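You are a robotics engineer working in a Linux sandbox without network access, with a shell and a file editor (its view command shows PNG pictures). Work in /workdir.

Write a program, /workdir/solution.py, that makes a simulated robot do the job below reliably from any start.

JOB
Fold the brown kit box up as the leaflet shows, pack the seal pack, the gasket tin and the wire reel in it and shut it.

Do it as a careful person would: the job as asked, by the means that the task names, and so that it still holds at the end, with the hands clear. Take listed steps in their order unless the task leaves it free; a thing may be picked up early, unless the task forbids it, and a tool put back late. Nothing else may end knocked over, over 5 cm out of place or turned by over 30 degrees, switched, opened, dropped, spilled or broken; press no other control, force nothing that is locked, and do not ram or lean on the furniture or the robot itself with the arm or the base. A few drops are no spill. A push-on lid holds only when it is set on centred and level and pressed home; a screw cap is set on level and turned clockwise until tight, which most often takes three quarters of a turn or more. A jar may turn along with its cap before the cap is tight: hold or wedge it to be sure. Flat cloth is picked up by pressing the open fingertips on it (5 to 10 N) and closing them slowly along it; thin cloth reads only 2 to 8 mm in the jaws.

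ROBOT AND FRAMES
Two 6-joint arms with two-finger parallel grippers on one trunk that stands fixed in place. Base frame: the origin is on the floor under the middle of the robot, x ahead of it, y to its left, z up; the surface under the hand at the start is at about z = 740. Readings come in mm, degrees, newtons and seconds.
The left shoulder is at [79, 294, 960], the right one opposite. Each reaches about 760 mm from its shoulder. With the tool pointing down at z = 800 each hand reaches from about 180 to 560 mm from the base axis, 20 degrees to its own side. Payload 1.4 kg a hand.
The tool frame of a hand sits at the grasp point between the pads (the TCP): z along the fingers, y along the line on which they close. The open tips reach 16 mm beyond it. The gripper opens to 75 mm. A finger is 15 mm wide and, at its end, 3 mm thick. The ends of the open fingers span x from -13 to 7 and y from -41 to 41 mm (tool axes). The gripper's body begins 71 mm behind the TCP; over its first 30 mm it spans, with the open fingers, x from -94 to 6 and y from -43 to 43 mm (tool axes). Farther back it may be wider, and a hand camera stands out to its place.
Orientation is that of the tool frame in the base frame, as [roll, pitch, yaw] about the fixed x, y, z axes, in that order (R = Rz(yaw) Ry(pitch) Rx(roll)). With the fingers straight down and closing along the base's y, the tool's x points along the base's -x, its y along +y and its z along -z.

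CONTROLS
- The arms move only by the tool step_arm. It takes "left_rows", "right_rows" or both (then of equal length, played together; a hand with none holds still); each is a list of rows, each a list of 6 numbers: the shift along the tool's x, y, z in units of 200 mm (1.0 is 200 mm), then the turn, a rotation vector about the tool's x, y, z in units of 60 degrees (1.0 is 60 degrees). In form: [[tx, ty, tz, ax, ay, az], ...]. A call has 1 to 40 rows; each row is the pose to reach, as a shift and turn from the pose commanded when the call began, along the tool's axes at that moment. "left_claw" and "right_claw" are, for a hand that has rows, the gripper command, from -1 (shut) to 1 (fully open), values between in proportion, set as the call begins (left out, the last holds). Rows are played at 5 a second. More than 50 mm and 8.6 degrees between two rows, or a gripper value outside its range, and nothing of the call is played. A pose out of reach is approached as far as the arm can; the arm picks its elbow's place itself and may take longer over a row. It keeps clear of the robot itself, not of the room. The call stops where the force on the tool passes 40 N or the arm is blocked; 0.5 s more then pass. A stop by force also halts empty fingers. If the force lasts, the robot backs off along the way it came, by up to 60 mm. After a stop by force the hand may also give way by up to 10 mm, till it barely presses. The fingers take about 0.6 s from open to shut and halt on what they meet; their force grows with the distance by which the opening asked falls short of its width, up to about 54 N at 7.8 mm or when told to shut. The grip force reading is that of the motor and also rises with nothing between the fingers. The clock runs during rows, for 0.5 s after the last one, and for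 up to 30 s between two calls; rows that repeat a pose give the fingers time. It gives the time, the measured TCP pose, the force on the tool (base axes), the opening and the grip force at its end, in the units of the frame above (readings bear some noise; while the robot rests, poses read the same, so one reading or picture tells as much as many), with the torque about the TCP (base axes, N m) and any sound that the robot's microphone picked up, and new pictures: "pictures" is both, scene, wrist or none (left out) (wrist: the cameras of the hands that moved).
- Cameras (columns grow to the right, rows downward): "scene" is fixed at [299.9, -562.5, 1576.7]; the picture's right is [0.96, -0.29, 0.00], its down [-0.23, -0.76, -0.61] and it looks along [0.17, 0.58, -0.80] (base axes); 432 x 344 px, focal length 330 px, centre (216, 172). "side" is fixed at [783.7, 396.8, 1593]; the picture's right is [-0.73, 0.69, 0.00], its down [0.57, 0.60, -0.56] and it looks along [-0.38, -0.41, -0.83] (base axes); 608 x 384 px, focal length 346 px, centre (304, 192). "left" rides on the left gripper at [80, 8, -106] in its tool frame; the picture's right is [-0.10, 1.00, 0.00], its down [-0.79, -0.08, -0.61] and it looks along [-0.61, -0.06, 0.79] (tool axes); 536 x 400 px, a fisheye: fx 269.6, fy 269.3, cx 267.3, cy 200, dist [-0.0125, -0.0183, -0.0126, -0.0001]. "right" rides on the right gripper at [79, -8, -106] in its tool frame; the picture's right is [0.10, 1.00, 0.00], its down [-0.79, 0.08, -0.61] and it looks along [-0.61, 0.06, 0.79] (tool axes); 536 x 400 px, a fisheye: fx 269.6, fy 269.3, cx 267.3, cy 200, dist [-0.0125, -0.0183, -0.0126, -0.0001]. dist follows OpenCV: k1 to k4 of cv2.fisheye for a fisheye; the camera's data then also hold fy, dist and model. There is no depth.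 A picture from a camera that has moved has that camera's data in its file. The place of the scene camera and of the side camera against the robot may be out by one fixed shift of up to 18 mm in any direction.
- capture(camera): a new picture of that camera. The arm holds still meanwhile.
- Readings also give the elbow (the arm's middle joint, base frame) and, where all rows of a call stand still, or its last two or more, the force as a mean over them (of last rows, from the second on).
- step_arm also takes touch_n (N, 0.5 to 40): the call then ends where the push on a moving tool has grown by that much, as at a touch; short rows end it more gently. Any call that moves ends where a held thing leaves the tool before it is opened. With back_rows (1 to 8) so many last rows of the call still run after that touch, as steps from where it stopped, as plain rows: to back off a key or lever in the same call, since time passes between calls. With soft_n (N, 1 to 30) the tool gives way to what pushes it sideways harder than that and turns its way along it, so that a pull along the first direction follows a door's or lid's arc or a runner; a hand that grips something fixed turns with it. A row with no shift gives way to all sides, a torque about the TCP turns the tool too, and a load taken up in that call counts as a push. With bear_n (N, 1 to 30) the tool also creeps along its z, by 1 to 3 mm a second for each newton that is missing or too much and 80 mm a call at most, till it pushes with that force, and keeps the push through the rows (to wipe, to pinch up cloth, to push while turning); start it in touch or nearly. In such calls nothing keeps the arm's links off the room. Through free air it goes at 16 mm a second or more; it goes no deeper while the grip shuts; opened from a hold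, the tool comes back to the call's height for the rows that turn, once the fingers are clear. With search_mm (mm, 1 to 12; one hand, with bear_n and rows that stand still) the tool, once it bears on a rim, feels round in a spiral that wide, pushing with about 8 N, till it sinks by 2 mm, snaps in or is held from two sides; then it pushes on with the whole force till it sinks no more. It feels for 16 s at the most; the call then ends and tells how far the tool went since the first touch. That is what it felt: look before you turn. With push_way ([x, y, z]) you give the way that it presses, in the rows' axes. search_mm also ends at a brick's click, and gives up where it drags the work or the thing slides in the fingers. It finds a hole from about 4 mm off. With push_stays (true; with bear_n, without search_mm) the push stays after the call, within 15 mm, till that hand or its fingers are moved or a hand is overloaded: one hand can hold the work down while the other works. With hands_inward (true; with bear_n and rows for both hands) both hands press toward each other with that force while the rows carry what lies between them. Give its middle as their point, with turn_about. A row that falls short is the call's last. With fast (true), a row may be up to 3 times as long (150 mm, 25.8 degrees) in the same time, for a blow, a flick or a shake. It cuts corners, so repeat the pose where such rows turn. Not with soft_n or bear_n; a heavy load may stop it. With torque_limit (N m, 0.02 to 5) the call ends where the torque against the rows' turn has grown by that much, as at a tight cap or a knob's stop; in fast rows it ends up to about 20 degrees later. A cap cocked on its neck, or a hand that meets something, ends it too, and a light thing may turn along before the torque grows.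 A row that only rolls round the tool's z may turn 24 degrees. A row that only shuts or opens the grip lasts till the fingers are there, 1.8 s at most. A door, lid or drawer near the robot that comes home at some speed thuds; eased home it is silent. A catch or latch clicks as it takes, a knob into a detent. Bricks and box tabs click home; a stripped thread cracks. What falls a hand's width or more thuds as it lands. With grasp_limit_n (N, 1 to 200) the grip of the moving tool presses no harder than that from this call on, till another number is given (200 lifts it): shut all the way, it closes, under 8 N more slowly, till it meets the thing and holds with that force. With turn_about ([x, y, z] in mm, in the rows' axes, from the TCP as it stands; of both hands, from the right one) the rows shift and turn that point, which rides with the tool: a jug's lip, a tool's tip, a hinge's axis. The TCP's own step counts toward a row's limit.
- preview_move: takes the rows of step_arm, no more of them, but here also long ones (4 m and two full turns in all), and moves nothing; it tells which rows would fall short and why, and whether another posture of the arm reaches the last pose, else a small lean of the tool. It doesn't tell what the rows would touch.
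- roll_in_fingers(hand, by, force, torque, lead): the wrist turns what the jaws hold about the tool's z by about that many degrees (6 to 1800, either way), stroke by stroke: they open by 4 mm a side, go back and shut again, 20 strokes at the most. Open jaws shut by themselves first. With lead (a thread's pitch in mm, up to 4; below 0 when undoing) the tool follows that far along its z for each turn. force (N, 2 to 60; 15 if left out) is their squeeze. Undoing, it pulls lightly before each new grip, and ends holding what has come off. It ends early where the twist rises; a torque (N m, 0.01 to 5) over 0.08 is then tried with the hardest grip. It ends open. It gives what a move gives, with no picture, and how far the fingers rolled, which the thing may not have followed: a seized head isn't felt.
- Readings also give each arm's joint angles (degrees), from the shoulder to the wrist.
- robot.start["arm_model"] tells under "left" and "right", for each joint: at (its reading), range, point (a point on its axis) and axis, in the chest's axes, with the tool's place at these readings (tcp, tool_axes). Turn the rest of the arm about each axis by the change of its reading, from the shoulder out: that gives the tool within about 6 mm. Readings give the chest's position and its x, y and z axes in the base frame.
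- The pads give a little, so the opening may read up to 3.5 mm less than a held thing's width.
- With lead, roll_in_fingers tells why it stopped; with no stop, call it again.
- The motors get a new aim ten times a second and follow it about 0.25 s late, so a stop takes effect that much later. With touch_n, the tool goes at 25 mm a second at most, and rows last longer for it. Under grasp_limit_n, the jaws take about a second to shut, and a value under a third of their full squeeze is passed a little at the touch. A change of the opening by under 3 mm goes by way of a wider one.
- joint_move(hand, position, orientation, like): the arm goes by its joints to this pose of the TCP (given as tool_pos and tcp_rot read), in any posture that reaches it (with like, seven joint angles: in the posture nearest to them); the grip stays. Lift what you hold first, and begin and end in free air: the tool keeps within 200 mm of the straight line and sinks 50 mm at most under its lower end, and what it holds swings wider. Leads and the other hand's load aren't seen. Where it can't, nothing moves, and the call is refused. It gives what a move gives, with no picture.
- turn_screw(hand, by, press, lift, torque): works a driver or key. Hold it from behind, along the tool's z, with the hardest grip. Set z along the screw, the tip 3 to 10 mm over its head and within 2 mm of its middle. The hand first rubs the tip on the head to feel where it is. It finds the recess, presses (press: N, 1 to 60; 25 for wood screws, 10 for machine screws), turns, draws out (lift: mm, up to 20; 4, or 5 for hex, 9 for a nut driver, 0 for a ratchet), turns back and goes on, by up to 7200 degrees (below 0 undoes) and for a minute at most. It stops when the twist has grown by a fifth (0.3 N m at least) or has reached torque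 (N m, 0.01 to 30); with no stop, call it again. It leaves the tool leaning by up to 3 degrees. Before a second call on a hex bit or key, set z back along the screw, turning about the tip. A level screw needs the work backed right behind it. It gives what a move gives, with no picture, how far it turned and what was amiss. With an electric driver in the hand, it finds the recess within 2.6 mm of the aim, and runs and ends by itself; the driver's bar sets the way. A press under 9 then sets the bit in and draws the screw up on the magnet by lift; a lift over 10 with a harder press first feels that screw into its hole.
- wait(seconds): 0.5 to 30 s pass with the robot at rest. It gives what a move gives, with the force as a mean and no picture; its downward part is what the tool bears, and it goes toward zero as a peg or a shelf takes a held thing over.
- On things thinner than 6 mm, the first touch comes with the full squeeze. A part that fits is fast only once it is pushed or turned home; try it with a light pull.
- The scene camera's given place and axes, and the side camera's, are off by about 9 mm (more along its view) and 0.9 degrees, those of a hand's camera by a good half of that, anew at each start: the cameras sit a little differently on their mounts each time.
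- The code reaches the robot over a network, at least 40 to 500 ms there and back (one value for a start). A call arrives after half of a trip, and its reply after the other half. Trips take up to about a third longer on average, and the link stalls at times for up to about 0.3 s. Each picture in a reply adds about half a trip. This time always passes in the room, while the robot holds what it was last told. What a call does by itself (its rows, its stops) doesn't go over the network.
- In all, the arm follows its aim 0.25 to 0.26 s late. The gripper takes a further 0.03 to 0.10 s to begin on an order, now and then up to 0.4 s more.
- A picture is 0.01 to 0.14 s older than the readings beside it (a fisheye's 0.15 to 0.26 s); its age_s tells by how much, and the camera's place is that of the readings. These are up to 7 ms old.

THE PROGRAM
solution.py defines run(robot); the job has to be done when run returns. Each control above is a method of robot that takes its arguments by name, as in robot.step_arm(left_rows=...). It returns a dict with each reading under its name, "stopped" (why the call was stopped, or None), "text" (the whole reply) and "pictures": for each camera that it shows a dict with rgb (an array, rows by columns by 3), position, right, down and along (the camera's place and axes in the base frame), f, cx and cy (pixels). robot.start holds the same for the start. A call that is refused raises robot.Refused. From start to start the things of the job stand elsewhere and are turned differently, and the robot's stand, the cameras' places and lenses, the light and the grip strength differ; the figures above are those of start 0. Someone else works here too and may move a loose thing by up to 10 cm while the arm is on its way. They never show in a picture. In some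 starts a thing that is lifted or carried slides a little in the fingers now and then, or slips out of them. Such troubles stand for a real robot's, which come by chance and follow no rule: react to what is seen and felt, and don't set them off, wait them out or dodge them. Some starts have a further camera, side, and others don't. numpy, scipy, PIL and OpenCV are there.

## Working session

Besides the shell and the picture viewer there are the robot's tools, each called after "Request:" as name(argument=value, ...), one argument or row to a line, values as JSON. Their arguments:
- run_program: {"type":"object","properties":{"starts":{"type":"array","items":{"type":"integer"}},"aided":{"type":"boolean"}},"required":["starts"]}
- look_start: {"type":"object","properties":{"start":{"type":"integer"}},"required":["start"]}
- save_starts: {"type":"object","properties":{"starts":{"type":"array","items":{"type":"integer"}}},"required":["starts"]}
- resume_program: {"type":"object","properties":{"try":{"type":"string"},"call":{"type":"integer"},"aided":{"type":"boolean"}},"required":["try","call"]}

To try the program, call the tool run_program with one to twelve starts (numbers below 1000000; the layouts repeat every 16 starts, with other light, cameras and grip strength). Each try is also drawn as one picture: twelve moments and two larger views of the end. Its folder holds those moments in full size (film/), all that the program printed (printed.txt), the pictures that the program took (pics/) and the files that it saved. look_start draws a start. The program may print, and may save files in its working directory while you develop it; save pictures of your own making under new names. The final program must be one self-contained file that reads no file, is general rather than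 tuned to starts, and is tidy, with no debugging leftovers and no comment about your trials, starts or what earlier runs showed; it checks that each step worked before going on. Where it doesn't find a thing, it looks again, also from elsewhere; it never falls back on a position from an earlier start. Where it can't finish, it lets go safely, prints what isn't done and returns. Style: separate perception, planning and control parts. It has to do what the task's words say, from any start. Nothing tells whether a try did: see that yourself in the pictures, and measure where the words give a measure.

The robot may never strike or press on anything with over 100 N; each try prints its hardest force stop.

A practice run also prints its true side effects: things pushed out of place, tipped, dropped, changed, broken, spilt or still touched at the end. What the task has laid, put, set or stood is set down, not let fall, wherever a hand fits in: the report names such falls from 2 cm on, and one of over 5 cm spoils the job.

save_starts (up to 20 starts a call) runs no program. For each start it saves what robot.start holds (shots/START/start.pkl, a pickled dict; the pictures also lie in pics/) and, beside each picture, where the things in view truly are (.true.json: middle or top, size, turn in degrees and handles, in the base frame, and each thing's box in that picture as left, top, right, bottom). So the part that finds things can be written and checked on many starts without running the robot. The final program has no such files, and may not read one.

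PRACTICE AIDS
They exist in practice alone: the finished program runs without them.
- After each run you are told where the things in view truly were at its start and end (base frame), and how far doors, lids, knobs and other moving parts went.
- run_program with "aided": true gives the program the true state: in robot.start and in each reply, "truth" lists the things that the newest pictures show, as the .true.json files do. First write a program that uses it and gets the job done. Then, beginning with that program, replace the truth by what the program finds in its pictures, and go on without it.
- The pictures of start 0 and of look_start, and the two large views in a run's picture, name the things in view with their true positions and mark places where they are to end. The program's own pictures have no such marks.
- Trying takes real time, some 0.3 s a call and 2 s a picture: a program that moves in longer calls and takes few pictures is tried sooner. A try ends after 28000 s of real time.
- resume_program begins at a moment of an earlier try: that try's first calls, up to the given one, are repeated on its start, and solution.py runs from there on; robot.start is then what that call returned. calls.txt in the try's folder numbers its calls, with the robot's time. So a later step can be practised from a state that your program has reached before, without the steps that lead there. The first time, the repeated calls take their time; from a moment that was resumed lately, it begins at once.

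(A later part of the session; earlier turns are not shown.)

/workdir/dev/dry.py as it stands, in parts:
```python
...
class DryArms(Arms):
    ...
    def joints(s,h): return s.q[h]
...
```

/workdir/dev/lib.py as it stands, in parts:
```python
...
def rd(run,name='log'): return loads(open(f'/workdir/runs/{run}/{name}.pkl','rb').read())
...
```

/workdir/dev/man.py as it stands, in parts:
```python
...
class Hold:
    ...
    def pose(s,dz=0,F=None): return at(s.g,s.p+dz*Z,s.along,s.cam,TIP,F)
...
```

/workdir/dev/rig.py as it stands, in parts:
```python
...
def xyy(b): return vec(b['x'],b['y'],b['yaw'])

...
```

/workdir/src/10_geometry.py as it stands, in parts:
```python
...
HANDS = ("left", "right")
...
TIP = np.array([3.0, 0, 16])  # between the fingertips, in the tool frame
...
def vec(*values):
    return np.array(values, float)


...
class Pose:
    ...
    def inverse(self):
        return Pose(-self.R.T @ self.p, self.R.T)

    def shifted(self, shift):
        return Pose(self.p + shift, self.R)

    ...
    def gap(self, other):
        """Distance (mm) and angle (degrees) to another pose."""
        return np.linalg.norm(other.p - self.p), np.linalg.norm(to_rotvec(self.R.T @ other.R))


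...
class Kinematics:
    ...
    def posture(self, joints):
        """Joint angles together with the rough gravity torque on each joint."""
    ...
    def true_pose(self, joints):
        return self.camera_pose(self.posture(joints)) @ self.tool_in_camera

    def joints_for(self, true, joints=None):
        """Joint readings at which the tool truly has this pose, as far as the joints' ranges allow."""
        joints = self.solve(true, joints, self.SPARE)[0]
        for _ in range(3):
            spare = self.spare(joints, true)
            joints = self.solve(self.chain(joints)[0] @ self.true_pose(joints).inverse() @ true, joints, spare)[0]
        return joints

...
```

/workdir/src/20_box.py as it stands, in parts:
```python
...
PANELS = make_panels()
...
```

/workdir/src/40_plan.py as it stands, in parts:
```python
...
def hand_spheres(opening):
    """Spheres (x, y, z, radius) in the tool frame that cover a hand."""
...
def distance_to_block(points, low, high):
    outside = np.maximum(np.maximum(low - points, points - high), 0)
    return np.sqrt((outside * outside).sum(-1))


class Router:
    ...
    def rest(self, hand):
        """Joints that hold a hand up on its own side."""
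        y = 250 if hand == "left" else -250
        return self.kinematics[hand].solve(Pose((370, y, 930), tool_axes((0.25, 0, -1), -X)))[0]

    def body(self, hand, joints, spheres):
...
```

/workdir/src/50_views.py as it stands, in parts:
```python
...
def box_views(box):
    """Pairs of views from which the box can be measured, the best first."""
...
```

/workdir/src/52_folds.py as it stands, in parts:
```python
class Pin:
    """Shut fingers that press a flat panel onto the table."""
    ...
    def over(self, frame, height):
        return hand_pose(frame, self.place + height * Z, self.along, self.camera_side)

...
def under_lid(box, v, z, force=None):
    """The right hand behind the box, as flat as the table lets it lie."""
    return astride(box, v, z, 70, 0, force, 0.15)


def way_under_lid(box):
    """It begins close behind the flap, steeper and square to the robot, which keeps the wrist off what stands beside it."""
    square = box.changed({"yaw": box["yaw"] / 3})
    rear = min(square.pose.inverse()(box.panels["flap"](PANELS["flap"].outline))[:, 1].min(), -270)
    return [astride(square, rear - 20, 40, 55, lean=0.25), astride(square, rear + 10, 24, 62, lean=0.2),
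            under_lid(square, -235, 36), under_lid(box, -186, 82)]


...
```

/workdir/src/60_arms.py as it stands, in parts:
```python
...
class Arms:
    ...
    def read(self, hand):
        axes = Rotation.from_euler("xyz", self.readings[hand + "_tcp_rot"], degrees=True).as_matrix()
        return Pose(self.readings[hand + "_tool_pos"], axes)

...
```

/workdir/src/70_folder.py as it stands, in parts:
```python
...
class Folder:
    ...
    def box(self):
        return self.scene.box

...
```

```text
truly, at the start (base frame, mm): brown kit box middle [422.0, 47.0, 741.0], turned 166.0 degrees; seal pack middle [370.0, 352.0, 750.0], turned 1.0 degrees; brown kit box inside top [421.0, 45.0, 743.0], turned 166.0 degrees; gasket tin middle [512.0, 305.0, 749.0], turned 82.0 degrees; wire reel middle [478.0, -500.0, 749.0], turned -43.0 degrees; brown kit box right back ear middle [289.0, -29.0, 741.0], turned to 0.0 degrees (shut 90.0, open 0.0); brown kit box right lid wing middle [273.0, -133.0, 741.0], turned to 0.0 degrees (shut 90.0, open 0.0); brown kit box back wall middle [396.0, -56.0, 741.0], turned to -0.0 degrees (shut 90.0, open 0.0); brown kit box right front ear middle [340.0, 178.0, 741.0], turned to -0.0 degrees (shut 90.0, open 0.0); brown kit box right side middle [314.0, 74.0, 741.0], turned to -0.0 degrees (shut 90.0, open 0.0); brown kit box lid middle [372.0, -154.0, 741.0], turned to -0.0 degrees (shut 90.0, open 0.0); brown kit box wall top middle [454.0, 177.0, 741.0], turned to -0.0 degrees (shut 90.0, open 0.0); brown kit box inner wall middle [461.0, 204.0, 741.0], turned to -0.0 degrees (shut 90.0, open 0.0); brown kit box front wall middle [447.0, 150.0, 741.0], turned to -0.0 degrees (shut 90.0, open 0.0); brown kit box lid flap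 middle [349.0, -248.0, 741.0], turned to 0.0 degrees (shut 90.0, open 0.0); brown kit box left lid wing middle [469.0, -182.0, 741.0], turned to 0.0 degrees (shut 90.0, open 0.0)
truly, at the end (base frame, mm): brown kit box middle [424.0, 38.0, 741.0], turned 178.0 degrees; seal pack middle [392.0, 63.0, 753.0], turned -2.0 degrees; brown kit box inside top [424.0, 36.0, 743.0], turned 178.0 degrees; gasket tin middle [465.0, 66.0, 752.0], turned -83.0 degrees; wire reel middle [433.0, -4.0, 752.0], turned 137.0 degrees; brown kit box wall top middle [427.0, 117.0, 791.0], turned to 80.9 degrees (shut 90.0, open 0.0); brown kit box left front ear middle [484.0, 115.0, 766.0], turned to 89.6 degrees (shut 90.0, open 0.0); brown kit box front wall middle [427.0, 120.0, 766.0], turned to 89.5 degrees (shut 90.0, open 0.0); brown kit box inner wall middle [427.0, 113.0, 767.0], turned to 98.2 degrees (shut 90.0, open 0.0); brown kit box lid flap middle [426.0, 108.0, 764.0], turned to 85.0 degrees (shut 90.0, open 0.0); brown kit box right front ear middle [369.0, 118.0, 766.0], turned to 89.6 degrees (shut 90.0, open 0.0); brown kit box lid middle [424.0, 31.0, 787.0], turned to 94.8 degrees (shut 90.0, open 0.0); brown kit box left lid wing middle [506.0, 31.0, 768.0], turned to 91.5 degrees (shut 90.0, open 0.0); brown kit box left side middle [511.0, 36.0, 766.0], turned to 89.7 degrees (shut 90.0, open 0.0); brown kit box back wall middle [422.0, -45.0, 766.0], turned to 87.7 degrees (shut 90.0, open 0.0); brown kit box right back ear middle [363.0, -38.0, 766.0], turned to 90.6 degrees (shut 90.0, open 0.0)
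truly, parts that move: brown kit box right back ear turns from 90 (shut) to 0 (open) degrees: 0 at the start, -5.4 to 152.4 on the way, 90.6 at the end; brown kit box right lid wing turns from 90 (shut) to 0 (open) degrees: 0 at the start, 0 to 155.4 on the way, 92.4 at the end; brown kit box back wall turns from 90 (shut) to 0 (open) degrees: -0 at the start, -2.1 to 90.6 on the way, 87.7 at the end; brown kit box right front ear turns from 90 (shut) to 0 (open) degrees: -0 at the start, -5.5 to 147.4 on the way, 89.6 at the end; brown kit box right side turns from 90 (shut) to 0 (open) degrees: -0 at the start, -0 to 137.2 on the way, 88.7 at the end; brown kit box lid turns from 90 (shut) to 0 (open) degrees: -0 at the start, -0 to 94.8 on the way, 94.8 at the end; brown kit box wall top turns from 90 (shut) to 0 (open) degrees: -0 at the start, -0 to 98 on the way, 80.9 at the end; brown kit box inner wall turns from 90 (shut) to 0 (open) degrees: -0 at the start, -0 to 107.6 on the way, 98.2 at the end
reached 15

start 95: the program ran to its end; ended at 1182 s after 519 calls; force stops 0; side effects: kit tin was dropped, not set down; gasket tin was let fall 17 cm into its place; picture: runs/077_start95/film.png
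truly, at the start (base frame, mm): brown kit box middle [343.0, 107.0, 741.0], turned 165.0 degrees; seal pack middle [313.0, 372.0, 750.0], turned 19.0 degrees; brown kit box inside top [343.0, 106.0, 743.0], turned 165.0 degrees; gasket tin middle [514.0, 379.0, 749.0], turned -76.0 degrees; wire reel middle [254.0, -435.0, 749.0], turned -21.0 degrees; brown kit box right front ear middle [263.0, 240.0, 741.0], turned to -0.0 degrees (shut 90.0, open 0.0); brown kit box back wall middle [316.0, 5.0, 741.0], turned to -0.0 degrees (shut 90.0, open 0.0); brown kit box lid middle [290.0, -93.0, 741.0], turned to 0.0 degrees (shut 90.0, open 0.0); brown kit box right lid wing middle [192.0, -70.0, 741.0], turned to 0.0 degrees (shut 90.0, open 0.0); brown kit box right back ear middle [209.0, 34.0, 741.0], turned to 0.0 degrees (shut 90.0, open 0.0); brown kit box wall top middle [378.0, 237.0, 741.0], turned to -0.0 degrees (shut 90.0, open 0.0); brown kit box inner wall middle [385.0, 264.0, 741.0], turned to -0.0 degrees (shut 90.0, open 0.0); brown kit box front wall middle [370.0, 210.0, 741.0], turned to -0.0 degrees (shut 90.0, open 0.0); brown kit box left lid wing middle [387.0, -122.0, 741.0], turned to 0.0 degrees (shut 90.0, open 0.0); brown kit box right side middle [236.0, 136.0, 741.0], turned to 0.0 degrees (shut 90.0, open 0.0); brown kit box lid flap middle [265.0, -186.0, 741.0], turned to 0.0 degrees (shut 90.0, open 0.0)
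truly, at the end (base frame, mm): brown kit box middle [400.0, 76.0, 741.0], turned 143.0 degrees; seal pack middle [389.0, 116.0, 753.0], turned -36.0 degrees; brown kit box inside top [399.0, 74.0, 743.0], turned 143.0 degrees; gasket tin middle [466.0, 62.0, 752.0], turned 154.0 degrees; wire reel middle [387.0, 39.0, 752.0], turned -69.0 degrees; brown kit box wall top middle [447.0, 138.0, 791.0], turned to 81.7 degrees (shut 90.0, open 0.0); brown kit box lid flap middle [442.0, 131.0, 790.0], turned to 91.2 degrees (shut 90.0, open 0.0); brown kit box right front ear middle [401.0, 173.0, 767.0], turned to 89.6 degrees (shut 90.0, open 0.0); brown kit box inner wall middle [445.0, 135.0, 767.0], turned to 97.4 degrees (shut 90.0, open 0.0); brown kit box front wall middle [449.0, 141.0, 766.0], turned to 89.5 degrees (shut 90.0, open 0.0); brown kit box lid middle [395.0, 69.0, 800.0], turned to 85.8 degrees (shut 90.0, open 0.0); brown kit box right lid wing middle [333.0, 123.0, 782.0], turned to 91.2 degrees (shut 90.0, open 0.0); brown kit box left front ear middle [493.0, 103.0, 767.0], turned to 89.6 degrees (shut 90.0, open 0.0); brown kit box right side middle [331.0, 128.0, 766.0], turned to 88.8 degrees (shut 90.0, open 0.0); brown kit box left back ear middle [400.0, -23.0, 766.0], turned to 89.3 degrees (shut 90.0, open 0.0); brown kit box back wall middle [350.0, 9.0, 766.0], turned to 86.8 degrees (shut 90.0, open 0.0)
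truly, parts that move: brown kit box right front ear turns from 90 (shut) to 0 (open) degrees: -0 at the start, -6 to 146.7 on the way, 89.6 at the end; brown kit box back wall turns from 90 (shut) to 0 (open) degrees: -0 at the start, -1.1 to 90.9 on the way, 86.8 at the end; brown kit box lid turns from 90 (shut) to 0 (open) degrees: 0 at the start, 0 to 86.1 on the way, 85.8 at the end; brown kit box right lid wing turns from 90 (shut) to 0 (open) degrees: 0 at the start, 0 to 154.9 on the way, 91.2 at the end; brown kit box right back ear turns from 90 (shut) to 0 (open) degrees: 0 at the start, -6 to 152 on the way, 89.3 at the end; brown kit box wall top turns from 90 (shut) to 0 (open) degrees: -0 at the start, -0 to 94.9 on the way, 81.7 at the end; brown kit box inner wall turns from 90 (shut) to 0 (open) degrees: -0 at the start, -0 to 108.2 on the way, 97.4 at the end; brown kit box front wall turns from 90 (shut) to 0 (open) degrees: -0 at the start, -0.8 to 93.7 on the way, 89.5 at the end
reached 15
```

```bash
cd /workdir; echo "### 84"; tail -8 runs/077_start84/dev.txt | cut -c1-200; for s in 75 87 88 89 90 95; do echo "#### $s"; sed -n '/== 12/,$p' runs/077_start$s/dev.txt | grep -v anchor | sed 's/; the commanded pose is now the measured one//' | cut -c1-150; done
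```

```text
### 84
[333] t826 n4 q0.73 at 408,26,-0.7 err -9.7,-15.0,-2.7 BW=28/27 LID=22/24 nW=-1/1
  # 338 ['stopped in row 2 (right hand): the held thing left the tool; the commanded pose is now the measured one']
  MISHAP ('stopped in row 2 (right hand): the held thing left the tool; the commanded pose is now the measured one',) ['play:1696', 'play:2593', 'follow:1617', 'pinch:1897']
  anchor left [7.8 2.2] [4.7 0.6] False
  anchor right [1.8 0.6] [0.7 0.2] False
[350] t861 n4 q0.73 at 408,26,-0.7 err -10.5,-15.0,-2.7 BW=28/27 LID=22/23 nW=-1/2
('FAILED', Failed('it did not work in 3 tries'))
== end 9 call 350 clock 861 real 1186
#### 75
== 12 pack the items call 375 real 1312
DROP at [-32.9  83.  105.9]
  MISHAP ('dropped',) ['play:2602', 'travel:1647', 'travel:2551', 'set_down:2261']
  MISHAP ('the item is not in the hand',) ['check_hold:2253', 'set_down:2262', 'carry:2245', 'move:2196']
[390] t947 n2 q0.78 at 414,10,-3.7 err -0.5,-7.1,-1.7 BW=6/8 LID=22/21
  close 72 [266.6 310.6] -> [327. 365. 760.] 0.17 standing true [367.  51. 753.] tilt 180
  close 80 [487. 304.] -> [386.7 177.9 771. ] 0.27 standing true [367.  51. 753.] tilt 180
  close 82 [368.8  44. ] -> [368.4  43.3 750. ] 0.79  true [367.  51. 753.] tilt 180
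[411] n12 seal pack [368.4  43.3] true [367.  51. 753.]
  confirm 0.57
  close 85 [380.5  36.3] -> [382.   33.6 750. ] 0.74  true [381.  42. 753.] tilt 180
[426] n2 seal pack [382.   33.6] true [381.  42. 753.]
DROP at [54.  67.3 97.2]
  MISHAP ('dropped',) ['play:2602', 'travel:1647', 'travel:2551', 'set_down:2261']
  MISHAP ('the item is not in the hand',) ['check_hold:2253', 'set_down:2262', 'carry:2245', 'move:2196']
[443] t1074 n2 q0.78 at 414,10,-3.8 err 0.0,-7.3,-1.8 BW=7/8 LID=22/20
  close 91 [442.7 274. ] -> [390.  151.5 763.6] 0.19 standing true [461.  28. 752.] tilt 180
  close 99 [463.2  20.5] -> [462.5  18.4 749.5] 0.67  true [461.  28. 752.] tilt 180
[460] n10 gasket tin [462.5  18.4] true [461.  28. 752.]
  confirm 0.60
  close 102 [458.2  39.3] -> [458.   36.  749.5] 0.66  true [456.  45. 752.] tilt 180
[475] n2 gasket tin [458.  36.] true [456.  45. 752.]
[489] n1 wire reel [421. -31.] true [422. -21. 752.]
== 13 check the lid call 489 real 1718
[492] t1192 n2 q0.78 at 415,10,-3.9 err 0.5,-6.7,-1.9 BW=7/8 LID=21/nan FL=53/53 nW=92/92 fW=90/nan
== 14 shut the lid call 492 real 1727
[518] t1251 n2 q0.73 at 414,18,-4.6 err 0.6,-5.6,-1.6 BW=95/88 LID=83/95 FL=59/85 nBE=85/90 fBE=86/90
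== end 15 call 518 clock 1251 real 1827
#### 87
== 12 pack the items call 339 real 1075
DROP at [-19.5  59.9  97.6]
  MISHAP ('dropped',) ['play:2602', 'travel:1647', 'travel:2551', 'set_down:2261']
  MISHAP ('the item is not in the hand',) ['check_hold:2253', 'set_down:2262', 'carry:2245', 'move:2196']
[354] t808 n2 q0.79 at 427,17,-3.7 err -1.1,-7.1,-1.7 BW=6/7 LID=23/21 nBE=84/88
  close 64 [355.3 320.5] -> [448.4 318.4 771. ] 0.20 standing true [400.  76. 753.] tilt 0
[369] n9 seal pack [399.  67.] true [400.  76. 753.]
  MISHAP ('the item is not in the hand',) ['check_hold:2253', 'grip:2257', 'carry:2238', 'move:2196']
[379] t855 n2 q0.81 at 427,7,-3.4 err -1.3,-6.5,-1.4 BW=7/nan LID=19/17 nBE=84/88
  close 76 [397.1  80.7] -> [400.  59. 750.] 0.70  true [399.  66. 753.] tilt 0
[383] n2 seal pack [400.  59.] true [399.  66. 753.]
  MISHAP ('the item is not in the hand',) ['check_hold:2253', 'grip:2257', 'carry:2238', 'move:2196']
[393] t881 n2 q0.80 at 426,-3,-3.5 err -1.0,-6.9,-1.5 BW=8/nan LID=19/18 nBE=83/88
  close 81 [395.8  72.3] -> [399.  51. 750.] 0.56  true [399.  58. 753.] tilt 0
[397] n2 seal pack [399.  51.] true [399.  58. 753.]
  close 84 [391.9  25. ] -> [397.  20. 750.] 0.85  true [397.  26. 753.] tilt 0
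[412] n2 seal pack [397.  20.] true [397.  26. 753.]
DROP at [46.9 77.4 96.7]
  MISHAP ('dropped',) ['play:2602', 'travel:1647', 'travel:2551', 'set_down:2261']
  MISHAP ('the item is not in the hand',) ['check_hold:2253', 'set_down:2262', 'carry:2245', 'move:2196']
[430] t974 n2 q0.80 at 422,-35,-4.0 err -1.8,-7.4,-1.0 BW=10/12 LID=22/20 nBE=84/88
  close 89 [477.2 297.5] -> [470.7 184.  763.6] 0.12 standing true [470. 111. 749.] tilt 0
[445] n9 gasket tin [471. 104.] true [470. 111. 749.]
[458] n1 gasket tin [463. -10.] true [465.   0. 752.]
DROP at [  36.4 -221.   195.9]
  MISHAP ('dropped',) ['play:2602', 'travel:1647', 'travel:2551', 'set_down:2261']
  MISHAP ('the item is not in the hand',) ['check_hold:2253', 'set_down:2262', 'carry:2245', 'move:2196']
[473] t1061 n2 q0.81 at 422,-34,-3.9 err -1.5,-6.4,-0.9 BW=-1/-0 LID=2/0 nBE=83/88
  close 103 [ 397.3 -428. ] -> [ 282.2 -307.5  761.7] 0.17 standing true [ 453. -256.  752.] tilt 0
[488] n9 wire reel [ 445. -266.] true [ 453. -256.  752.]
[501] n1 wire reel [430. -71.] true [434. -63. 752.]
== 13 check the lid call 501 real 1592
[504] t1120 n2 q0.78 at 422,-37,-4.0 err -2.0,-8.6,-1.0 BW=2/2 LID=8/7 FL=51/nan nW=90/nan fW=94/93
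== 14 shut the lid call 504 real 1598
[530] t1176 n2 q0.66 at 422,-28,-4.5 err -2.3,-9.3,-1.5 BW=85/87 LID=89/87 FL=86/91 nBE=85/89
== end 15 call 530 clock 1176 real 1695
#### 88
== 12 pack the items call 362 real 1221
DROP at [-21.9  77.6  96.8]
  MISHAP ('dropped',) ['play:2602', 'travel:1647', 'travel:2551', 'set_down:2261']
  MISHAP ('the item is not in the hand',) ['check_hold:2253', 'set_down:2262', 'carry:2245', 'move:2196']
[377] t852 n2 q0.79 at 409,11,-1.1 err -11.8,-12.9,-1.1 BW=5/6 LID=23/22
  close 62 [356.1 330.3] -> [486.  295.3 760. ] 0.16 standing true [384.  57. 753.] tilt 180
  close 70 [560. 275.] -> [464.3 144.6 760. ] 0.26 standing true [384.  57. 753.] tilt 180
  close 72 [ 482.2 -628. ] -> [ 536. -676.  750.] 0.19  true [384.  57. 753.] tilt 180
  close 80 [561. 276.] -> [461.5 166.4 771. ] 0.24 standing true [384.  57. 753.] tilt 180
  close 82 [ 306.7 -260.5] -> [ 292.8 -185.2  760. ] 0.19 standing true [388. 118. 753.] tilt 180
  close 90 [559. 275.] -> [505.5 288.  750. ] 0.21  true [388. 118. 753.] tilt 180
  close 92 [380.4 104.7] -> [380.4 105.2 750. ] 0.83  true [388. 118. 753.] tilt 180
[432] n32 seal pack [380.4 105.2] true [388. 118. 753.]
  confirm 0.82
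  close 95 [373.2  37.5] -> [376.8  37.6 750. ] 0.76  true [387.  50. 753.] tilt 180
[447] n2 seal pack [376.8  37.6] true [387.  50. 753.]
DROP at [73.8 54.3 96.3]
  MISHAP ('dropped',) ['play:2602', 'travel:1647', 'travel:2551', 'set_down:2261']
  MISHAP ('the item is not in the hand',) ['check_hold:2253', 'set_down:2262', 'carry:2245', 'move:2196']
[462] t1074 n2 q0.81 at 417,77,5.3 err -10.9,-16.0,-1.7 BW=5/5 LID=19/18
  close 100 [567.  283.5] -> [473.3 205.2 763.6] 0.17 standing true [485.  83. 752.] tilt 0
[477] n9 gasket tin [476.  67.] true [485.  83. 752.]
[490] n1 gasket tin [452. 111.] true [461. 125. 752.]
DROP at [ -66.  -568.7  196. ]
  # 497 ['heard: thud']
  MISHAP ('dropped',) ['play:2602', 'travel:1647', 'travel:2551', 'set_down:2261']
  MISHAP ('the item is not in the hand',) ['check_hold:2253', 'set_down:2262', 'carry:2245', 'move:2196']
[505] t1156 n2 q0.74 at 402,150,-25.9 err -9.0,-14.5,-0.9 BW=6/6 LID=16/18
[507] n1 wire reel [ 404. -494.] true [ 425. -481.  749.]
  # 512 ['stopped in row 5 (right hand): the held thing left the tool']
  MISHAP ('stopped in row 5 (right hand): the held thing left the tool',) ['play:1696', 'play:2593', 'follow:1617', 'carry:2240']
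  MISHAP ('the item is not in the hand',) ['check_hold:2253', 'grip:2257', 'carry:2244', 'move:2196']
[521] t1188 n2 q0.69 at 403,149,-26.0 err -8.2,-14.6,-1.0 BW=7/6 LID=16/nan
[523] n1 wire reel [ 393. -488.] true [ 415. -475.  749.]
  # 529 ['right hand out of reach, approached as far as the arm can: row 20 (row 20: the arm would meet the other arm; s']
  MISHAP ('out of reach',) ['play:1696', 'play:2593', 'travel:1647', 'travel:2551']
[540] t1229 n2 q0.71 at 403,150,-26.1 err -7.6,-14.1,-1.1 BW=7/6 LID=16/nan
[542] n1 wire reel [ 392. -485.] true [ 413. -472.  749.]
  MISHAP ('the item is not in the hand',) ['check_hold:2253', 'grip:2257', 'carry:2238', 'move:2196']
[552] t1255 n2 q0.73 at 404,150,-26.1 err -7.5,-13.6,-1.1 BW=6/6 LID=17/nan
[556] n2 wire reel [ 464. -524.] true [ 487. -510.  749.]
  # 562 ['right hand out of reach, approached as far as the arm can: row 20 (row 20: the arm would meet the other arm; s']
  MISHAP ('out of reach',) ['play:1696', 'play:2593', 'travel:1647', 'travel:2551']
[573] t1300 n2 q0.73 at 404,150,-26.1 err -7.4,-13.5,-1.1 BW=6/6 LID=18/nan FL=48/52 nBE=83/87
[575] n1 wire reel [ 462. -522.] true [ 484. -508.  749.]
  # 581 ['right hand out of reach, approached as far as the arm can: row 20 (row 20: the arm would meet the other arm; s']
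  MISHAP ('out of reach',) ['play:1696', 'play:2593', 'travel:1647', 'travel:2551']
[592] t1341 n2 q0.74 at 404,150,-26.2 err -7.3,-13.6,-1.2 BW=6/6 LID=18/nan FL=47/52 nBE=83/87 fBE=84/87
[594] n1 wire reel [ 460. -518.] true [ 483. -505.  749.]
  # 600 ['right hand out of reach, approached as far as the arm can: row 20 (row 20: the arm would meet the other arm; s']
  MISHAP ('out of reach',) ['play:1696', 'play:2593', 'travel:1647', 'travel:2551']
[611] t1382 n2 q0.76 at 404,151,-26.2 err -7.1,-13.4,-1.2 BW=5/6 LID=19/nan FL=47/52 nBE=83/87 fBE=83/87
[613] n1 wire reel [ 460. -514.] true [ 481. -501.  749.]
FAILED the wire reel could not be moved [ 481. -501.  749.] 0
== 13 check the lid call 614 real 2071
[617] t1394 n2 q0.74 at 404,151,-26.2 err -7.2,-13.5,-1.2 BW=5/6 LID=19/nan FL=45/52 nBE=83/87 nW=90/nan fBE=84/87 fW=95/93
== 14 shut the lid call 617 real 2082
[646] t1454 n4 q0.75 at 413,175,-29.4 err -6.0,-14.2,-1.4 BW=85/86 LID=81/81 FL=77/92 nBE=83/89 fBE=83/89
== end 15 call 646 clock 1454 real 2181
#### 89
== 12 pack the items call 358 real 1235
DROP at [-25.9  30.1  97.6]
  MISHAP ('dropped',) ['play:2602', 'travel:1647', 'travel:2551', 'set_down:2261']
  MISHAP ('the item is not in the hand',) ['check_hold:2253', 'set_down:2262', 'carry:2245', 'move:2196']
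[373] t887 n2 q0.75 at 409,12,-3.8 err -10.8,-4.5,-0.8 BW=6/7 LID=22/22
  close 64 [358.6 328.3] -> [484.6 347.5 771. ] 0.13 standing true [392.  49. 753.] tilt 0
[388] n9 seal pack [383.  44.] true [392.  49. 753.]
[401] n1 seal pack [378.  40.] true [388.  44. 753.]
DROP at [ 99.7 193.   90.2]
  MISHAP ('dropped',) ['play:2602', 'travel:1647', 'travel:2551', 'set_down:2261']
  MISHAP ('the item is not in the hand',) ['check_hold:2253', 'set_down:2262', 'carry:2245', 'move:2196']
[416] t970 n2 q0.74 at 409,15,-3.4 err -10.7,-4.4,-1.4 BW=7/8 LID=22/20
[420] n2 gasket tin [515. 199.] true [523. 203. 749.]
[433] n1 gasket tin [450.  45.] true [460.  50. 752.]
DROP at [  69.5 -231.4  197.8]
  MISHAP ('dropped',) ['play:2602', 'travel:1647', 'travel:2551', 'set_down:2261']
  MISHAP ('the item is not in the hand',) ['check_hold:2253', 'set_down:2262', 'carry:2245', 'move:2196']
[448] t1039 n2 q0.80 at 409,16,-2.3 err -10.8,-4.1,-1.3 BW=0/0 LID=-1/-0
  close 85 [ 396.5 -423.7] -> [ 315.1 -319.5  761.7] 0.14 standing true [ 454. -232.  752.] tilt 0
[463] n9 wire reel [ 439. -236.] true [ 454. -232.  752.]
[476] n1 wire reel [420. -22.] true [430. -18. 752.]
== 13 check the lid call 476 real 1580
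[479] t1102 n2 q0.79 at 410,16,-2.3 err -9.9,-3.7,-1.3 BW=3/3 LID=7/7 FL=52/49 nW=93/92 fW=93/91
== 14 shut the lid call 479 real 1592
[506] t1161 n2 q0.65 at 408,22,-3.2 err -8.9,-7.2,-1.2 BW=78/88 LID=98/95 FL=48/85 nBE=85/90 fBE=86/90
== end 15 call 506 clock 1161 real 1693
#### 90
== 12 pack the items call 354 real 1191
DROP at [-7.9 97.  95.9]
  MISHAP ('dropped',) ['play:2602', 'travel:1647', 'travel:2551', 'set_down:2261']
  MISHAP ('the item is not in the hand',) ['check_hold:2253', 'set_down:2262', 'carry:2245', 'move:2196']
[369] t883 n2 q0.78 at 455,23,-2.0 err -1.9,0.2,0.0 BW=6/7 LID=23/22
  close 68 [410.9 399.9] -> [515.2 335.8 760. ] 0.17 standing true [467. 176. 750.] tilt 180
  close 76 [ 624. -596.] -> [ 664. -619.  750.] 0.29  true [467. 176. 750.] tilt 180
  close 78 [464.8 176.5] -> [464.4 177.2 750. ] 0.70  true [467. 176. 750.] tilt 180
[390] n12 seal pack [464.4 177.2] true [467. 176. 750.]
  confirm 0.69
  close 81 [420.4  49.3] -> [422.   49.6 750. ] 0.75  true [425.  49. 753.] tilt 180
[405] n2 seal pack [422.   49.6] true [425.  49. 753.]
DROP at [40.7 91.5 95.6]
  MISHAP ('dropped',) ['play:2602', 'travel:1647', 'travel:2551', 'set_down:2261']
  MISHAP ('the item is not in the hand',) ['check_hold:2253', 'set_down:2262', 'carry:2245', 'move:2196']
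[422] t1041 n2 q0.78 at 455,23,-2.0 err -2.0,-0.0,0.0 BW=6/7 LID=23/22
  close 86 [543.6 318.1] -> [498.  192.5 763.6] 0.32 standing true [500. 174. 749.] tilt 180
  close 94 [496.4 176.7] -> [496.4 176.7 749.5] 0.59  true [500. 174. 749.] tilt 180
[439] n10 gasket tin [496.4 176.7] true [500. 174. 749.]
  confirm 0.66
  close 97 [497.9  55.7] -> [496.8  53.2 749.5] 0.70  true [500.  52. 752.] tilt 180
[454] n2 gasket tin [496.8  53.2] true [500.  52. 752.]
DROP at [  -2.1 -448.3  173. ]
  # 461 ['heard: thud, thud']
  MISHAP ('dropped',) ['play:2602', 'travel:1647', 'travel:2551', 'set_down:2261']
  MISHAP ('the item is not in the hand',) ['check_hold:2253', 'set_down:2262', 'carry:2245', 'move:2196']
[469] t1164 n2 q0.78 at 455,23,-1.9 err -2.3,0.4,0.1 BW=6/nan LID=23/22
  close 102 [ 440.8 -423.5] -> [ 375.2 -338.4  761.7] 0.11 standing true [  255. -2598.    22.] tilt 90
  close 110 [448.8 467.1] -> [462.  464.  761.7] 0.14 standing true [  255. -2598.    22.] tilt 90
  close 118 [ 356.5 -234.1] -> [ 357.5 -183.5  761.7] 0.15 standing true [  255. -2598.    22.] tilt 90
  close 126 [ 721.7 -539.2] -> [ 622.  -549.2  761.7] 0.20 standing true [  255. -2598.    22.] tilt 90
FAILED the wire reel was not found [  255. -2598.    22.] 90
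== 13 check the lid call 513 real 1887
[516] t1307 n2 q0.78 at 455,24,-1.9 err -2.4,0.7,0.1 BW=6/nan LID=23/nan FL=53/53 nW=91/92 fW=93/93
== 14 shut the lid call 516 real 1898
[542] t1366 n4 q0.64 at 460,115,-3.5 err -1.6,1.1,0.5 BW=46/nan LID=30/28 FL=44/52
[569] t1429 n2 q0.64 at 460,123,-3.8 err -0.8,-1.1,0.2 BW=88/88 LID=87/95 FL=85/85 fBE=86/90
== end 15 call 569 clock 1429 real 2082
#### 95
== 12 pack the items call 350 real 1159
DROP at [-18.8  89.9  99.1]
  MISHAP ('dropped',) ['play:2602', 'travel:1647', 'travel:2551', 'set_down:2261']
  MISHAP ('the item is not in the hand',) ['check_hold:2253', 'set_down:2262', 'carry:2245', 'move:2196']
[365] t828 n2 q0.75 at 409,13,-2.4 err -5.6,1.3,0.6 BW=6/7 LID=22/21
  close 68 [303.8 374.3] -> [380.8 421.2 760. ] 0.17 standing true [395. 128. 760.] tilt 90
  close 76 [505. 378.] -> [379.  417.7 760. ] 0.16 standing true [395. 128. 760.] tilt 90
  close 78 [388.3 138.5] -> [390.5 129.6 760. ] 0.73 standing true [395. 128. 760.] tilt 90
[386] n12 seal pack [389.1 139.5] true [395. 128. 760.]
  TOPPLE seal pack
[397] n1 seal pack [400. 327.] true [406. 323. 750.]
[410] n1 seal pack [378.  38.] true [383.  38. 753.]
DROP at [ 56.3  70.  196.8]
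  # 417 ['heard: thud']
  MISHAP ('dropped',) ['play:2602', 'travel:1647', 'travel:2551', 'set_down:2261']
  MISHAP ('the item is not in the hand',) ['check_hold:2253', 'set_down:2262', 'carry:2245', 'move:2196']
[425] t978 n2 q0.74 at 409,13,-2.4 err -5.6,1.5,0.6 BW=6/7 LID=22/21
  close 86 [502.7 381.1] -> [392.9 418.4 763.6] 0.15 standing true [476.  38. 752.] tilt 180
  close 94 [472.3  38.8] -> [471.6  37.6 749.5] 0.72  true [476.  38. 752.] tilt 180
[442] n10 gasket tin [471.6  37.6] true [476.  38. 752.]
  confirm 0.67
  close 97 [453.2  43.9] -> [451.6  45.2 749.5] 0.71  true [456.  44. 752.] tilt 180
[457] n2 gasket tin [451.6  45.2] true [456.  44. 752.]
DROP at [ -80.2 -377.5  212.9]
  # 464 ['heard: thud']
  MISHAP ('dropped',) ['play:2602', 'travel:1647', 'travel:2551', 'set_down:2261']
  MISHAP ('the item is not in the hand',) ['check_hold:2253', 'set_down:2262', 'carry:2245', 'move:2196']
[472] t1085 n2 q0.79 at 385,59,-34.3 err -6.1,0.7,0.7 BW=9/8 LID=18/nan
[476] n2 wire reel [ 311. -363.] true [ 313. -365.  749.]
[489] n1 wire reel [375.  22.] true [380.  21. 752.]
== 13 check the lid call 489 real 1655
[492] t1126 n2 q0.74 at 386,60,-34.1 err -5.2,1.6,0.9 BW=8/8 LID=19/19 FL=48/53 nW=91/nan fW=93/92
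== 14 shut the lid call 492 real 1663
  GAP 493 left [32.7  4.3]
[519] t1181 n2 q0.69 at 395,76,-36.6 err -5.5,0.1,0.4 BW=85/87 LID=87/86 FL=86/91 nBE=85/89 fBE=85/89 fW=93/89
== end 15 call 519 clock 1181 real 1764
```

```bash
cd /workdir && ls runs/077_start90 | tr '\n' ' ' | cut -c1-600; echo; sed -n 516,541p runs/077_start90/calls.txt | cut -c1-220; echo; sed -n 490,505p runs/077_start88/calls.txt | cut -c1-200
```

```text
at_127.pkl at_146.pkl at_170.pkl at_184.pkl at_198.pkl at_214.pkl at_230.pkl at_244.pkl at_262.pkl at_280.pkl at_294.pkl at_310.pkl at_326.pkl at_342.pkl at_354.pkl at_369.pkl at_40.pkl at_422.pkl at_469.pkl at_49.pkl at_516.pkl at_542.pkl at_569.pkl at_81.pkl at_95.pkl calls.txt dev.txt film film.png ins.pkl log.pkl pics printed.txt solution.py state_0.pkl state_1.pkl state_10.pkl state_11.pkl state_12.pkl state_13.pkl state_14.pkl state_15.pkl state_2.pkl state_3.pkl state_4.pkl state_5.pkl state_6.pkl state_7.pkl state_8.pkl state_9.pkl 

516 1307.6 s capture
517 1314.1 s step_arm
518 1318.0 s step_arm
519 1320.3 s step_arm
520 1323.8 s step_arm
521 1325.4 s step_arm
522 1326.7 s step_arm
523 1328.4 s step_arm
524 1329.8 s step_arm
525 1330.8 s step_arm
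526 1333.1 s step_arm
527 1338.8 s wait
528 1340.1 s step_arm
529 1342.4 s step_arm
530 1344.3 s step_arm
531 1345.8 s step_arm
532 1347.8 s step_arm
533 1349.7 s step_arm
534 1351.2 s step_arm
535 1354.5 s step_arm
536 1357.8 s step_arm
537 1359.5 s step_arm
538 1359.8 s capture
539 1360.0 s capture
540 1366.3 s step_arm
541 1366.5 s capture

490 1124.8 s capture
491 1130.9 s step_arm
492 1131.0 s capture
493 1133.3 s step_arm
494 1137.3 s step_arm
495 1138.8 s step_arm
496 1140.8 s step_arm
497 1142.1 s step_arm
498 1144.5 s step_arm
499 1146.6 s step_arm
500 1147.9 s step_arm
501 1149.9 s step_arm
502 1154.8 s step_arm
503 1156.2 s step_arm
504 1156.2 s capture
505 1156.3 s capture
```

```bash
cd /workdir && cat > dev/replay.py <<'EOF'
exec(open('/workdir/dev/lib.py').read())
def which(R,body):
    c,r=body; names=list(PANELS)+['item']*(len(R.blocks)-len(PANELS)-1)+['leaf']
    g={'floor':c[:,2]-743-r,'stand':distance_to_block(c,*R.STAND)-r}; 
    for k,(n,(f,lo,hi)) in enumerate(zip(names,R.blocks)): g[n+str(k)]=distance_to_block(f(c),lo,hi)-r
    return [(n,round(v.min()),int(v.argmin())) for n,v in g.items() if v.min()<20]
def show_plan(job,goals,w,now=None):
    A=job.arms; R=A.router; B=job.scene.box.pose.inverse(); now=now or {h:A.joints(h) for h in HANDS}
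    g={h:R.rest(h) if p is None else A.kinematics[h].joints_for(p) for h,p in goals.items()}; sp={h:hand_spheres(w) for h in HANDS}
    plan=R.plan(now,g,sp)
    for k in range(len(plan['left'])):
        print(k,*[f"{B(A.kinematics[h].true_pose(plan[h][k])(TIP)).round()} {which(R,R.body(h,plan[h][k],sp[h]))} |" for h in HANDS],plan['right'][k].round())
EOF
cat > /tmp/t.py <<'EOF'
exec(open('/workdir/dev/replay.py').read())
job=rd('077_start90','at_516')[0]; box=job.scene.box
bs=Pin("left", 0, 87, (0.08, -0.55, -1), force=14, floor=0)
show_plan(job,{'left':bs.over(box.pose,25).shifted(box.pose.R@(12*Y)),'right':way_under_lid(box)[0]},0)
A=job.arms; K=A.kinematics['right']; q=K.joints_for(way_under_lid(box)[0])
for p in way_under_lid(box)+[under_lid(box,-147,32),under_lid(box,-101,53),under_lid(box,-68,68)]:
    q=K.joints_for(p,q); print(q.round(),vec(*K.true_pose(q).gap(p)))
L=rd('077_start90'); 
for e in L[-12:]: print(e['call'],xyy(e['box']),*[f"{e['box'][k]:.0f}" for k in ('back wall','lid','flap')])
EOF
python3 /tmp/t.py; ls runs/077_start90/film
```

```text
0 [-41.  21. 141.] [] | [ -70. -254.  200.] [] | [  9.   7. 103.  55.  86.   8.]
1 [-41.  21. 141.] [] | [ -70. -254.  200.] [] | [  9.   7. 103.  55.  86.   8.]
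2 [-41.  21. 141.] [] | [ -64. -253.  193.] [] | [  7.  10. 101.  55.  81.   7.]
3 [-41.  21. 141.] [] | [ -58. -253.  186.] [] | [  4.  12. 100.  55.  76.   5.]
4 [-41.  21. 141.] [] | [ -51. -254.  180.] [] | [ 2. 15. 99. 54. 72.  3.]
5 [-41.  21. 141.] [] | [ -44. -255.  175.] [] | [-0. 18. 98. 54. 67.  2.]
6 [-41.  21. 141.] [] | [ -37. -258.  170.] [] | [-3. 21. 97. 54. 62.  0.]
7 [-41.  21. 141.] [] | [ -30. -261.  165.] [] | [-5. 24. 95. 54. 58. -2.]
8 [-41.  21. 141.] [] | [ -23. -265.  161.] [] | [-7. 26. 94. 54. 53. -3.]
9 [-41.  21. 141.] [] | [ -16. -270.  157.] [] | [-10.  29.  93.  54.  49.  -5.]
10 [-32.  36. 127.] [] | [  -9. -276.  154.] [] | [-12.  32.  92.  53.  44.  -6.]
11 [-23.  51. 114.] [] | [  -1. -283.  151.] [] | [-14.  35.  90.  53.  39.  -8.]
12 [-15.  66. 101.] [] | [   6. -291.  149.] [] | [-17.  38.  89.  53.  35. -10.]
13 [-7. 82. 88.] [] | [   9. -292.  121.] [('flap6', 19, 43)] | [-17.  41.  91.  48.  35. -10.]
14 [ 0. 99. 75.] [] | [  10. -292.   94.] [] | [-17.  44.  92.  44.  35. -10.]
15 [ 1. 99. 50.] [('front wall1', 13, 22), ('wall top2', 13, 22), ('inner wall3', 19, 22)] | [   9. -292.   67.] [] | [-17.  48.  93.  39.  35. -10.]
16 [ 0. 99. 25.] [('front wall1', 12, 22), ('wall top2', 19, 24), ('inner wall3', 20, 22)] | [   6. -291.   40.] [] | [-17.  51.  95.  35.  35. -10.]
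[-17.  51.  95.  35.  35. -10.] [0. 0.]
[-14.  57.  92.  33.  28.  -9.] [0. 0.]
[-11.  61.  88.  37.  21. -10.] [0. 0.]
[ -5.  48. 102.  14.  21.  13.] [0. 0.]
[  1.  56. 106. -10.  24.  27.] [0. 0.]
[  7.  52. 108. -21.  27.  40.] [0. 0.]
[ 12.  51. 108. -25.  31.  46.] [0. 0.]
507 [457.  23.  -2.] 7 22 53
508 [457.  23.  -2.] 7 22 53
510 [457.  23.  -2.] 7 22 53
512 [457.  23.  -2.] 7 22 53
515 [457.  23.  -2.] 7 22 53
516 [457.  23.  -2.] 7 22 53
538 [462. 114.  -4.] 68 28 52
539 [462. 114.  -4.] 68 28 52
541 [462. 114.  -4.] 68 28 52
542 [462. 114.  -4.] 68 28 52
568 [461. 124.  -4.] 88 95 85
569 [461. 124.  -4.] 88 95 85
00_0s.png
01_43s.png
02_89s.png
03_133s.png
04_195s.png
05_273s.png
06_483s.png
07_673s.png
08_832s.png
09_1003s.png
10_1253s.png
11_1429s.png
```

```bash
cd /workdir && cat > /tmp/t.py <<'EOF'
exec(open('/workdir/dev/replay.py').read())
for run,st,lo,hi in (('077_start88','at_462',476,506),('077_start95','at_425',455,473)):
    job=rd(run,st)[0]; box=job.scene.box; L=rd(run); print(xyy(box))
    for e in L:
        if lo<e['call']<hi: print(e['call'],e['shot'].hand,xyy(e['box']),e['truth']['brown kit box']['call'],e['shot'].posture[0].round(),e['tool'](TIP).round())
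    e=[e for e in L if lo<e['call']<hi and e['shot'].hand=='right'][0]
    if '95' in run: show_plan(job,box_views(box)[0],60,{'left':job.arms.router.rest('left'),'right':e['shot'].posture[0]})
EOF
python3 /tmp/t.py
```

```text
[417.1  77.    5.3]
477 left [428.  93.   7.] 477 [ 35.  48.  66.  59.  96. -60.] [463.  69. 836.]
479 left [428.  93.   7.] 479 [ 32.  65.  41.  74.  91. -54.] [476.  71. 806.]
490 left [411. 164. -25.] 490 [ 32.  38.  84.  51.  95. -64.] [440. 115. 832.]
492 right [411. 164. -25.] 492 [-22.  37.  92.  49.  90. -81.] [ 401. -498.  805.]
504 left [411. 164. -25.] 504 [ 21.  19. 105.  39.  64. -26.] [376.  99. 880.]
505 right [411. 164. -25.] 505 [ 21.   2. 107.  51.  86.  23.] [ 337. -174.  938.]
[409.4  13.5  -2.4]
457 left [391.  58. -35.] 457 [ 40.  68.  29.  74.  94. -50.] [489.   3. 837.]
459 right [391.  58. -35.] 459 [-25.  11. 132.  39.  89. -64.] [ 255. -435.  803.]
471 left [391.  58. -35.] 471 [31. 23. 99. 36. 65. -9.] [371.  36. 880.]
472 right [391.  58. -35.] 472 [  6.  -3. 113.  55.  83.  10.] [ 328. -238.  937.]
0 [-58. 239. 176.] [] | [-135. -455.   63.] [('stand', 19, 42)] | [-25.  11. 132.  39.  89. -64.]
1 [-58. 239. 176.] [] | [-123. -442.   74.] [] | [-22.  10. 130.  41.  89. -57.]
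2 [-58. 239. 176.] [] | [-112. -427.   85.] [] | [-19.   8. 129.  42.  88. -50.]
3 [-58. 239. 176.] [] | [-102. -411.   96.] [] | [-17.   7. 127.  44.  88. -43.]
4 [-58. 239. 176.] [] | [ -93. -394.  107.] [] | [-14.   6. 125.  45.  87. -37.]
5 [-58. 239. 176.] [] | [ -86. -376.  119.] [] | [-11.   5. 123.  47.  87. -30.]
6 [-46. 204. 169.] [] | [ -79. -357.  132.] [] | [ -8.   3. 121.  48.  86. -23.]
7 [-37. 169. 163.] [] | [ -74. -337.  144.] [] | [ -5.   2. 120.  50.  85. -17.]
8 [-32. 132. 156.] [] | [ -71. -316.  158.] [] | [ -2.   1. 118.  51.  85. -10.]
9 [-31.  94. 151.] [] | [ -69. -295.  171.] [] | [  1.  -0. 116.  53.  84.  -3.]
10 [-34.  56. 145.] [] | [ -68. -274.  185.] [] | [  4.  -2. 114.  54.  84.   4.]
11 [-41.  18. 140.] [] | [ -70. -253.  200.] [] | [  7.  -3. 112.  56.  83.  10.]
```

```bash
cd /workdir && grep -h "MISHAP" runs/06[5-9]_*/dev.txt runs/07*/dev.txt | sed -E "s/stopped in row [0-9]+ //; s/; the commanded pose is now the measured one//; s/:[0-9]+//g; s/'play', //g" | sort | uniq -c | sort -rn | cut -c1-170; ls -d runs/06[5-9]_*/dev.txt runs/07*/dev.txt | wc -l
```

```text
     26   MISHAP ('dropped',) ['travel', 'travel', 'set_down']
     25   MISHAP ('the item is not in the hand',) ['check_hold', 'set_down', 'carry', 'move']
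     22   MISHAP ('dropped',) ['travel', 'travel', 'move']
     15   MISHAP ('out of reach',) ['travel', 'travel', 'move']
     15   MISHAP ("(left hand): the force on the tool changed by as much as was asked; the commanded pose now lies on the row's line, as far along as the tool got",) ['fo
     12   MISHAP ('out of reach',) ['follow', 'let_go', 'move']
     11   MISHAP ("(left hand): the force on the tool changed by as much as was asked; the commanded pose now lies on the row's line, as far along as the tool got",) ['fo
      8   MISHAP ('out of reach',) ['travel', 'travel']
      6   MISHAP ('the item is not in the hand',) ['check_hold', 'let_go', 'move', 'experiment']
      6   MISHAP ('(right hand): the held thing left the tool',) ['follow', 'pinch']
      5   MISHAP ('the item is not in the hand',) ['check_hold', 'move', 'experiment', '<lambda>']
      5   MISHAP ('(left hand): the held thing left the tool',) ['travel', 'travel', 'move']
      4   MISHAP ('the item is not in the hand',) ['check_hold', 'grip', 'carry', 'move']
      4   MISHAP ('(right hand): the arm was blocked',) ['follow', 'run', '<module>']
      4   MISHAP ("(right hand): the force on the tool changed by as much as was asked; the commanded pose now lies on the row's line, as far along as the tool got",) ['f
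      4   MISHAP ("(right hand): the force on the tool changed by as much as was asked; the commanded pose now lies on the row's line, as far along as the tool got",) ['f
      4   MISHAP ("(left hand): the force on the tool changed by as much as was asked (hand on the other arm); the commanded pose now lies on the row's line, as far along
      3   MISHAP ('the lid does not come down',) ['lower_lid', 'shut', 'g', 'attempt']
      3   MISHAP ('(right hand): the held thing left the tool',) ['travel', 'travel', 'move']
      3   MISHAP ('(right hand): the held thing left the tool',) ['follow', 'fold_ear']
      3   MISHAP ('(right hand): the arm was blocked',) ['follow', 'press_tabs', 'lock_front']
      3   MISHAP ('(right hand): the arm was blocked (hand on something outside)',) ['follow', 'run', '<module>']
      2   MISHAP ('the pinch missed',) ['pinch', 'pinch', 'fold_wing', 'attempt']
      2   MISHAP ('the item is not there',) ['approach', 'move', 'handle', 'pack']
      2   MISHAP ('the item is not there',) ['approach', 'move', 'handle', 'handle']
      2   MISHAP ('the item is not in the hand',) ['check_hold', 'let_go', 'move', 'handle']
      2   MISHAP ('the flap does not go in',) ['tuck_flap', 'shut', 'attempt', 'improve']
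      2   MISHAP ('out of reach',) ['travel', 'travel', 'tour']
      2   MISHAP ('forced',) ['unpin', 'crease_sides', 'attempt', 'improve']
      2   MISHAP ('(right hand): the held thing left the tool',) ['follow', 'move', 'handle']
      2   MISHAP ('(right hand): the force on the tool passed its limit at 40 N (the readings are from after the stop)',) ['follow', 'crease_sides', 'attempt']
      2   MISHAP ('(left hand): the held thing left the tool',) ['follow', 'move', 'handle']
      1   MISHAP ('the item is not there',) ['approach', 'move', 'tumble', '<lambda>']
      1   MISHAP ('the item is not in the hand',) ['check_hold', 'move', 'handle', 'handle']
      1   MISHAP ('the inner wall does not lie against the front wall',) ['lock_front', 'g', 'attempt', 'improve']
      1   MISHAP ('out of reach',) ['follow', 'withdraw']
      1   MISHAP ('out of reach',) ['follow', 'withdraw', 'let_go']
      1   MISHAP ('out of reach',) ['follow', 'pin', 'crease_sides']
      1   MISHAP ('an ear holds the inner wall up',) ['free_ears', 'lock_front', 'g', 'attempt']
      1   MISHAP ('(right hand): the held thing left the tool',) ['follow', 'move']
      1   MISHAP ('(right hand): the held thing left the tool',) ['follow', 'fold_wing', 'attempt']
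      1   MISHAP ('(right hand): the held thing left the tool',) ['follow', 'crease_sides', 'attempt']
      1   MISHAP ('(right hand): the held thing left the tool',) ['follow', 'crease_front', 'attempt']
      1   MISHAP ('(right hand): the held thing left the tool',) ['follow', 'carry']
      1   MISHAP ('(right hand): the force on the tool passed its limit at 40 N (the readings are from after the stop)',) ['follow', 'run', '<module>']
      1   MISHAP ('(right hand): the arm was blocked',) ['go', 'run', '<module>']
      1   MISHAP ('(right hand): the arm was blocked',) ['follow', 'press_tabs']
      1   MISHAP ('(right hand): the arm was blocked',) ['follow', 'follow', 'press_tabs']
      1   MISHAP ('(left hand): the held thing left the tool',) ['travel', 'travel']
      1   MISHAP ('(left hand): the held thing left the tool',) ['follow', 'follow', 'unpin']
      1   MISHAP ('(left hand): the held thing left the tool',) ['follow', 'flip']
      1   MISHAP ('(left hand): the force on the tool passed its limit at 40 N (the readings are from after the stop)',) ['follow', 'shut', 'attempt']
75
```

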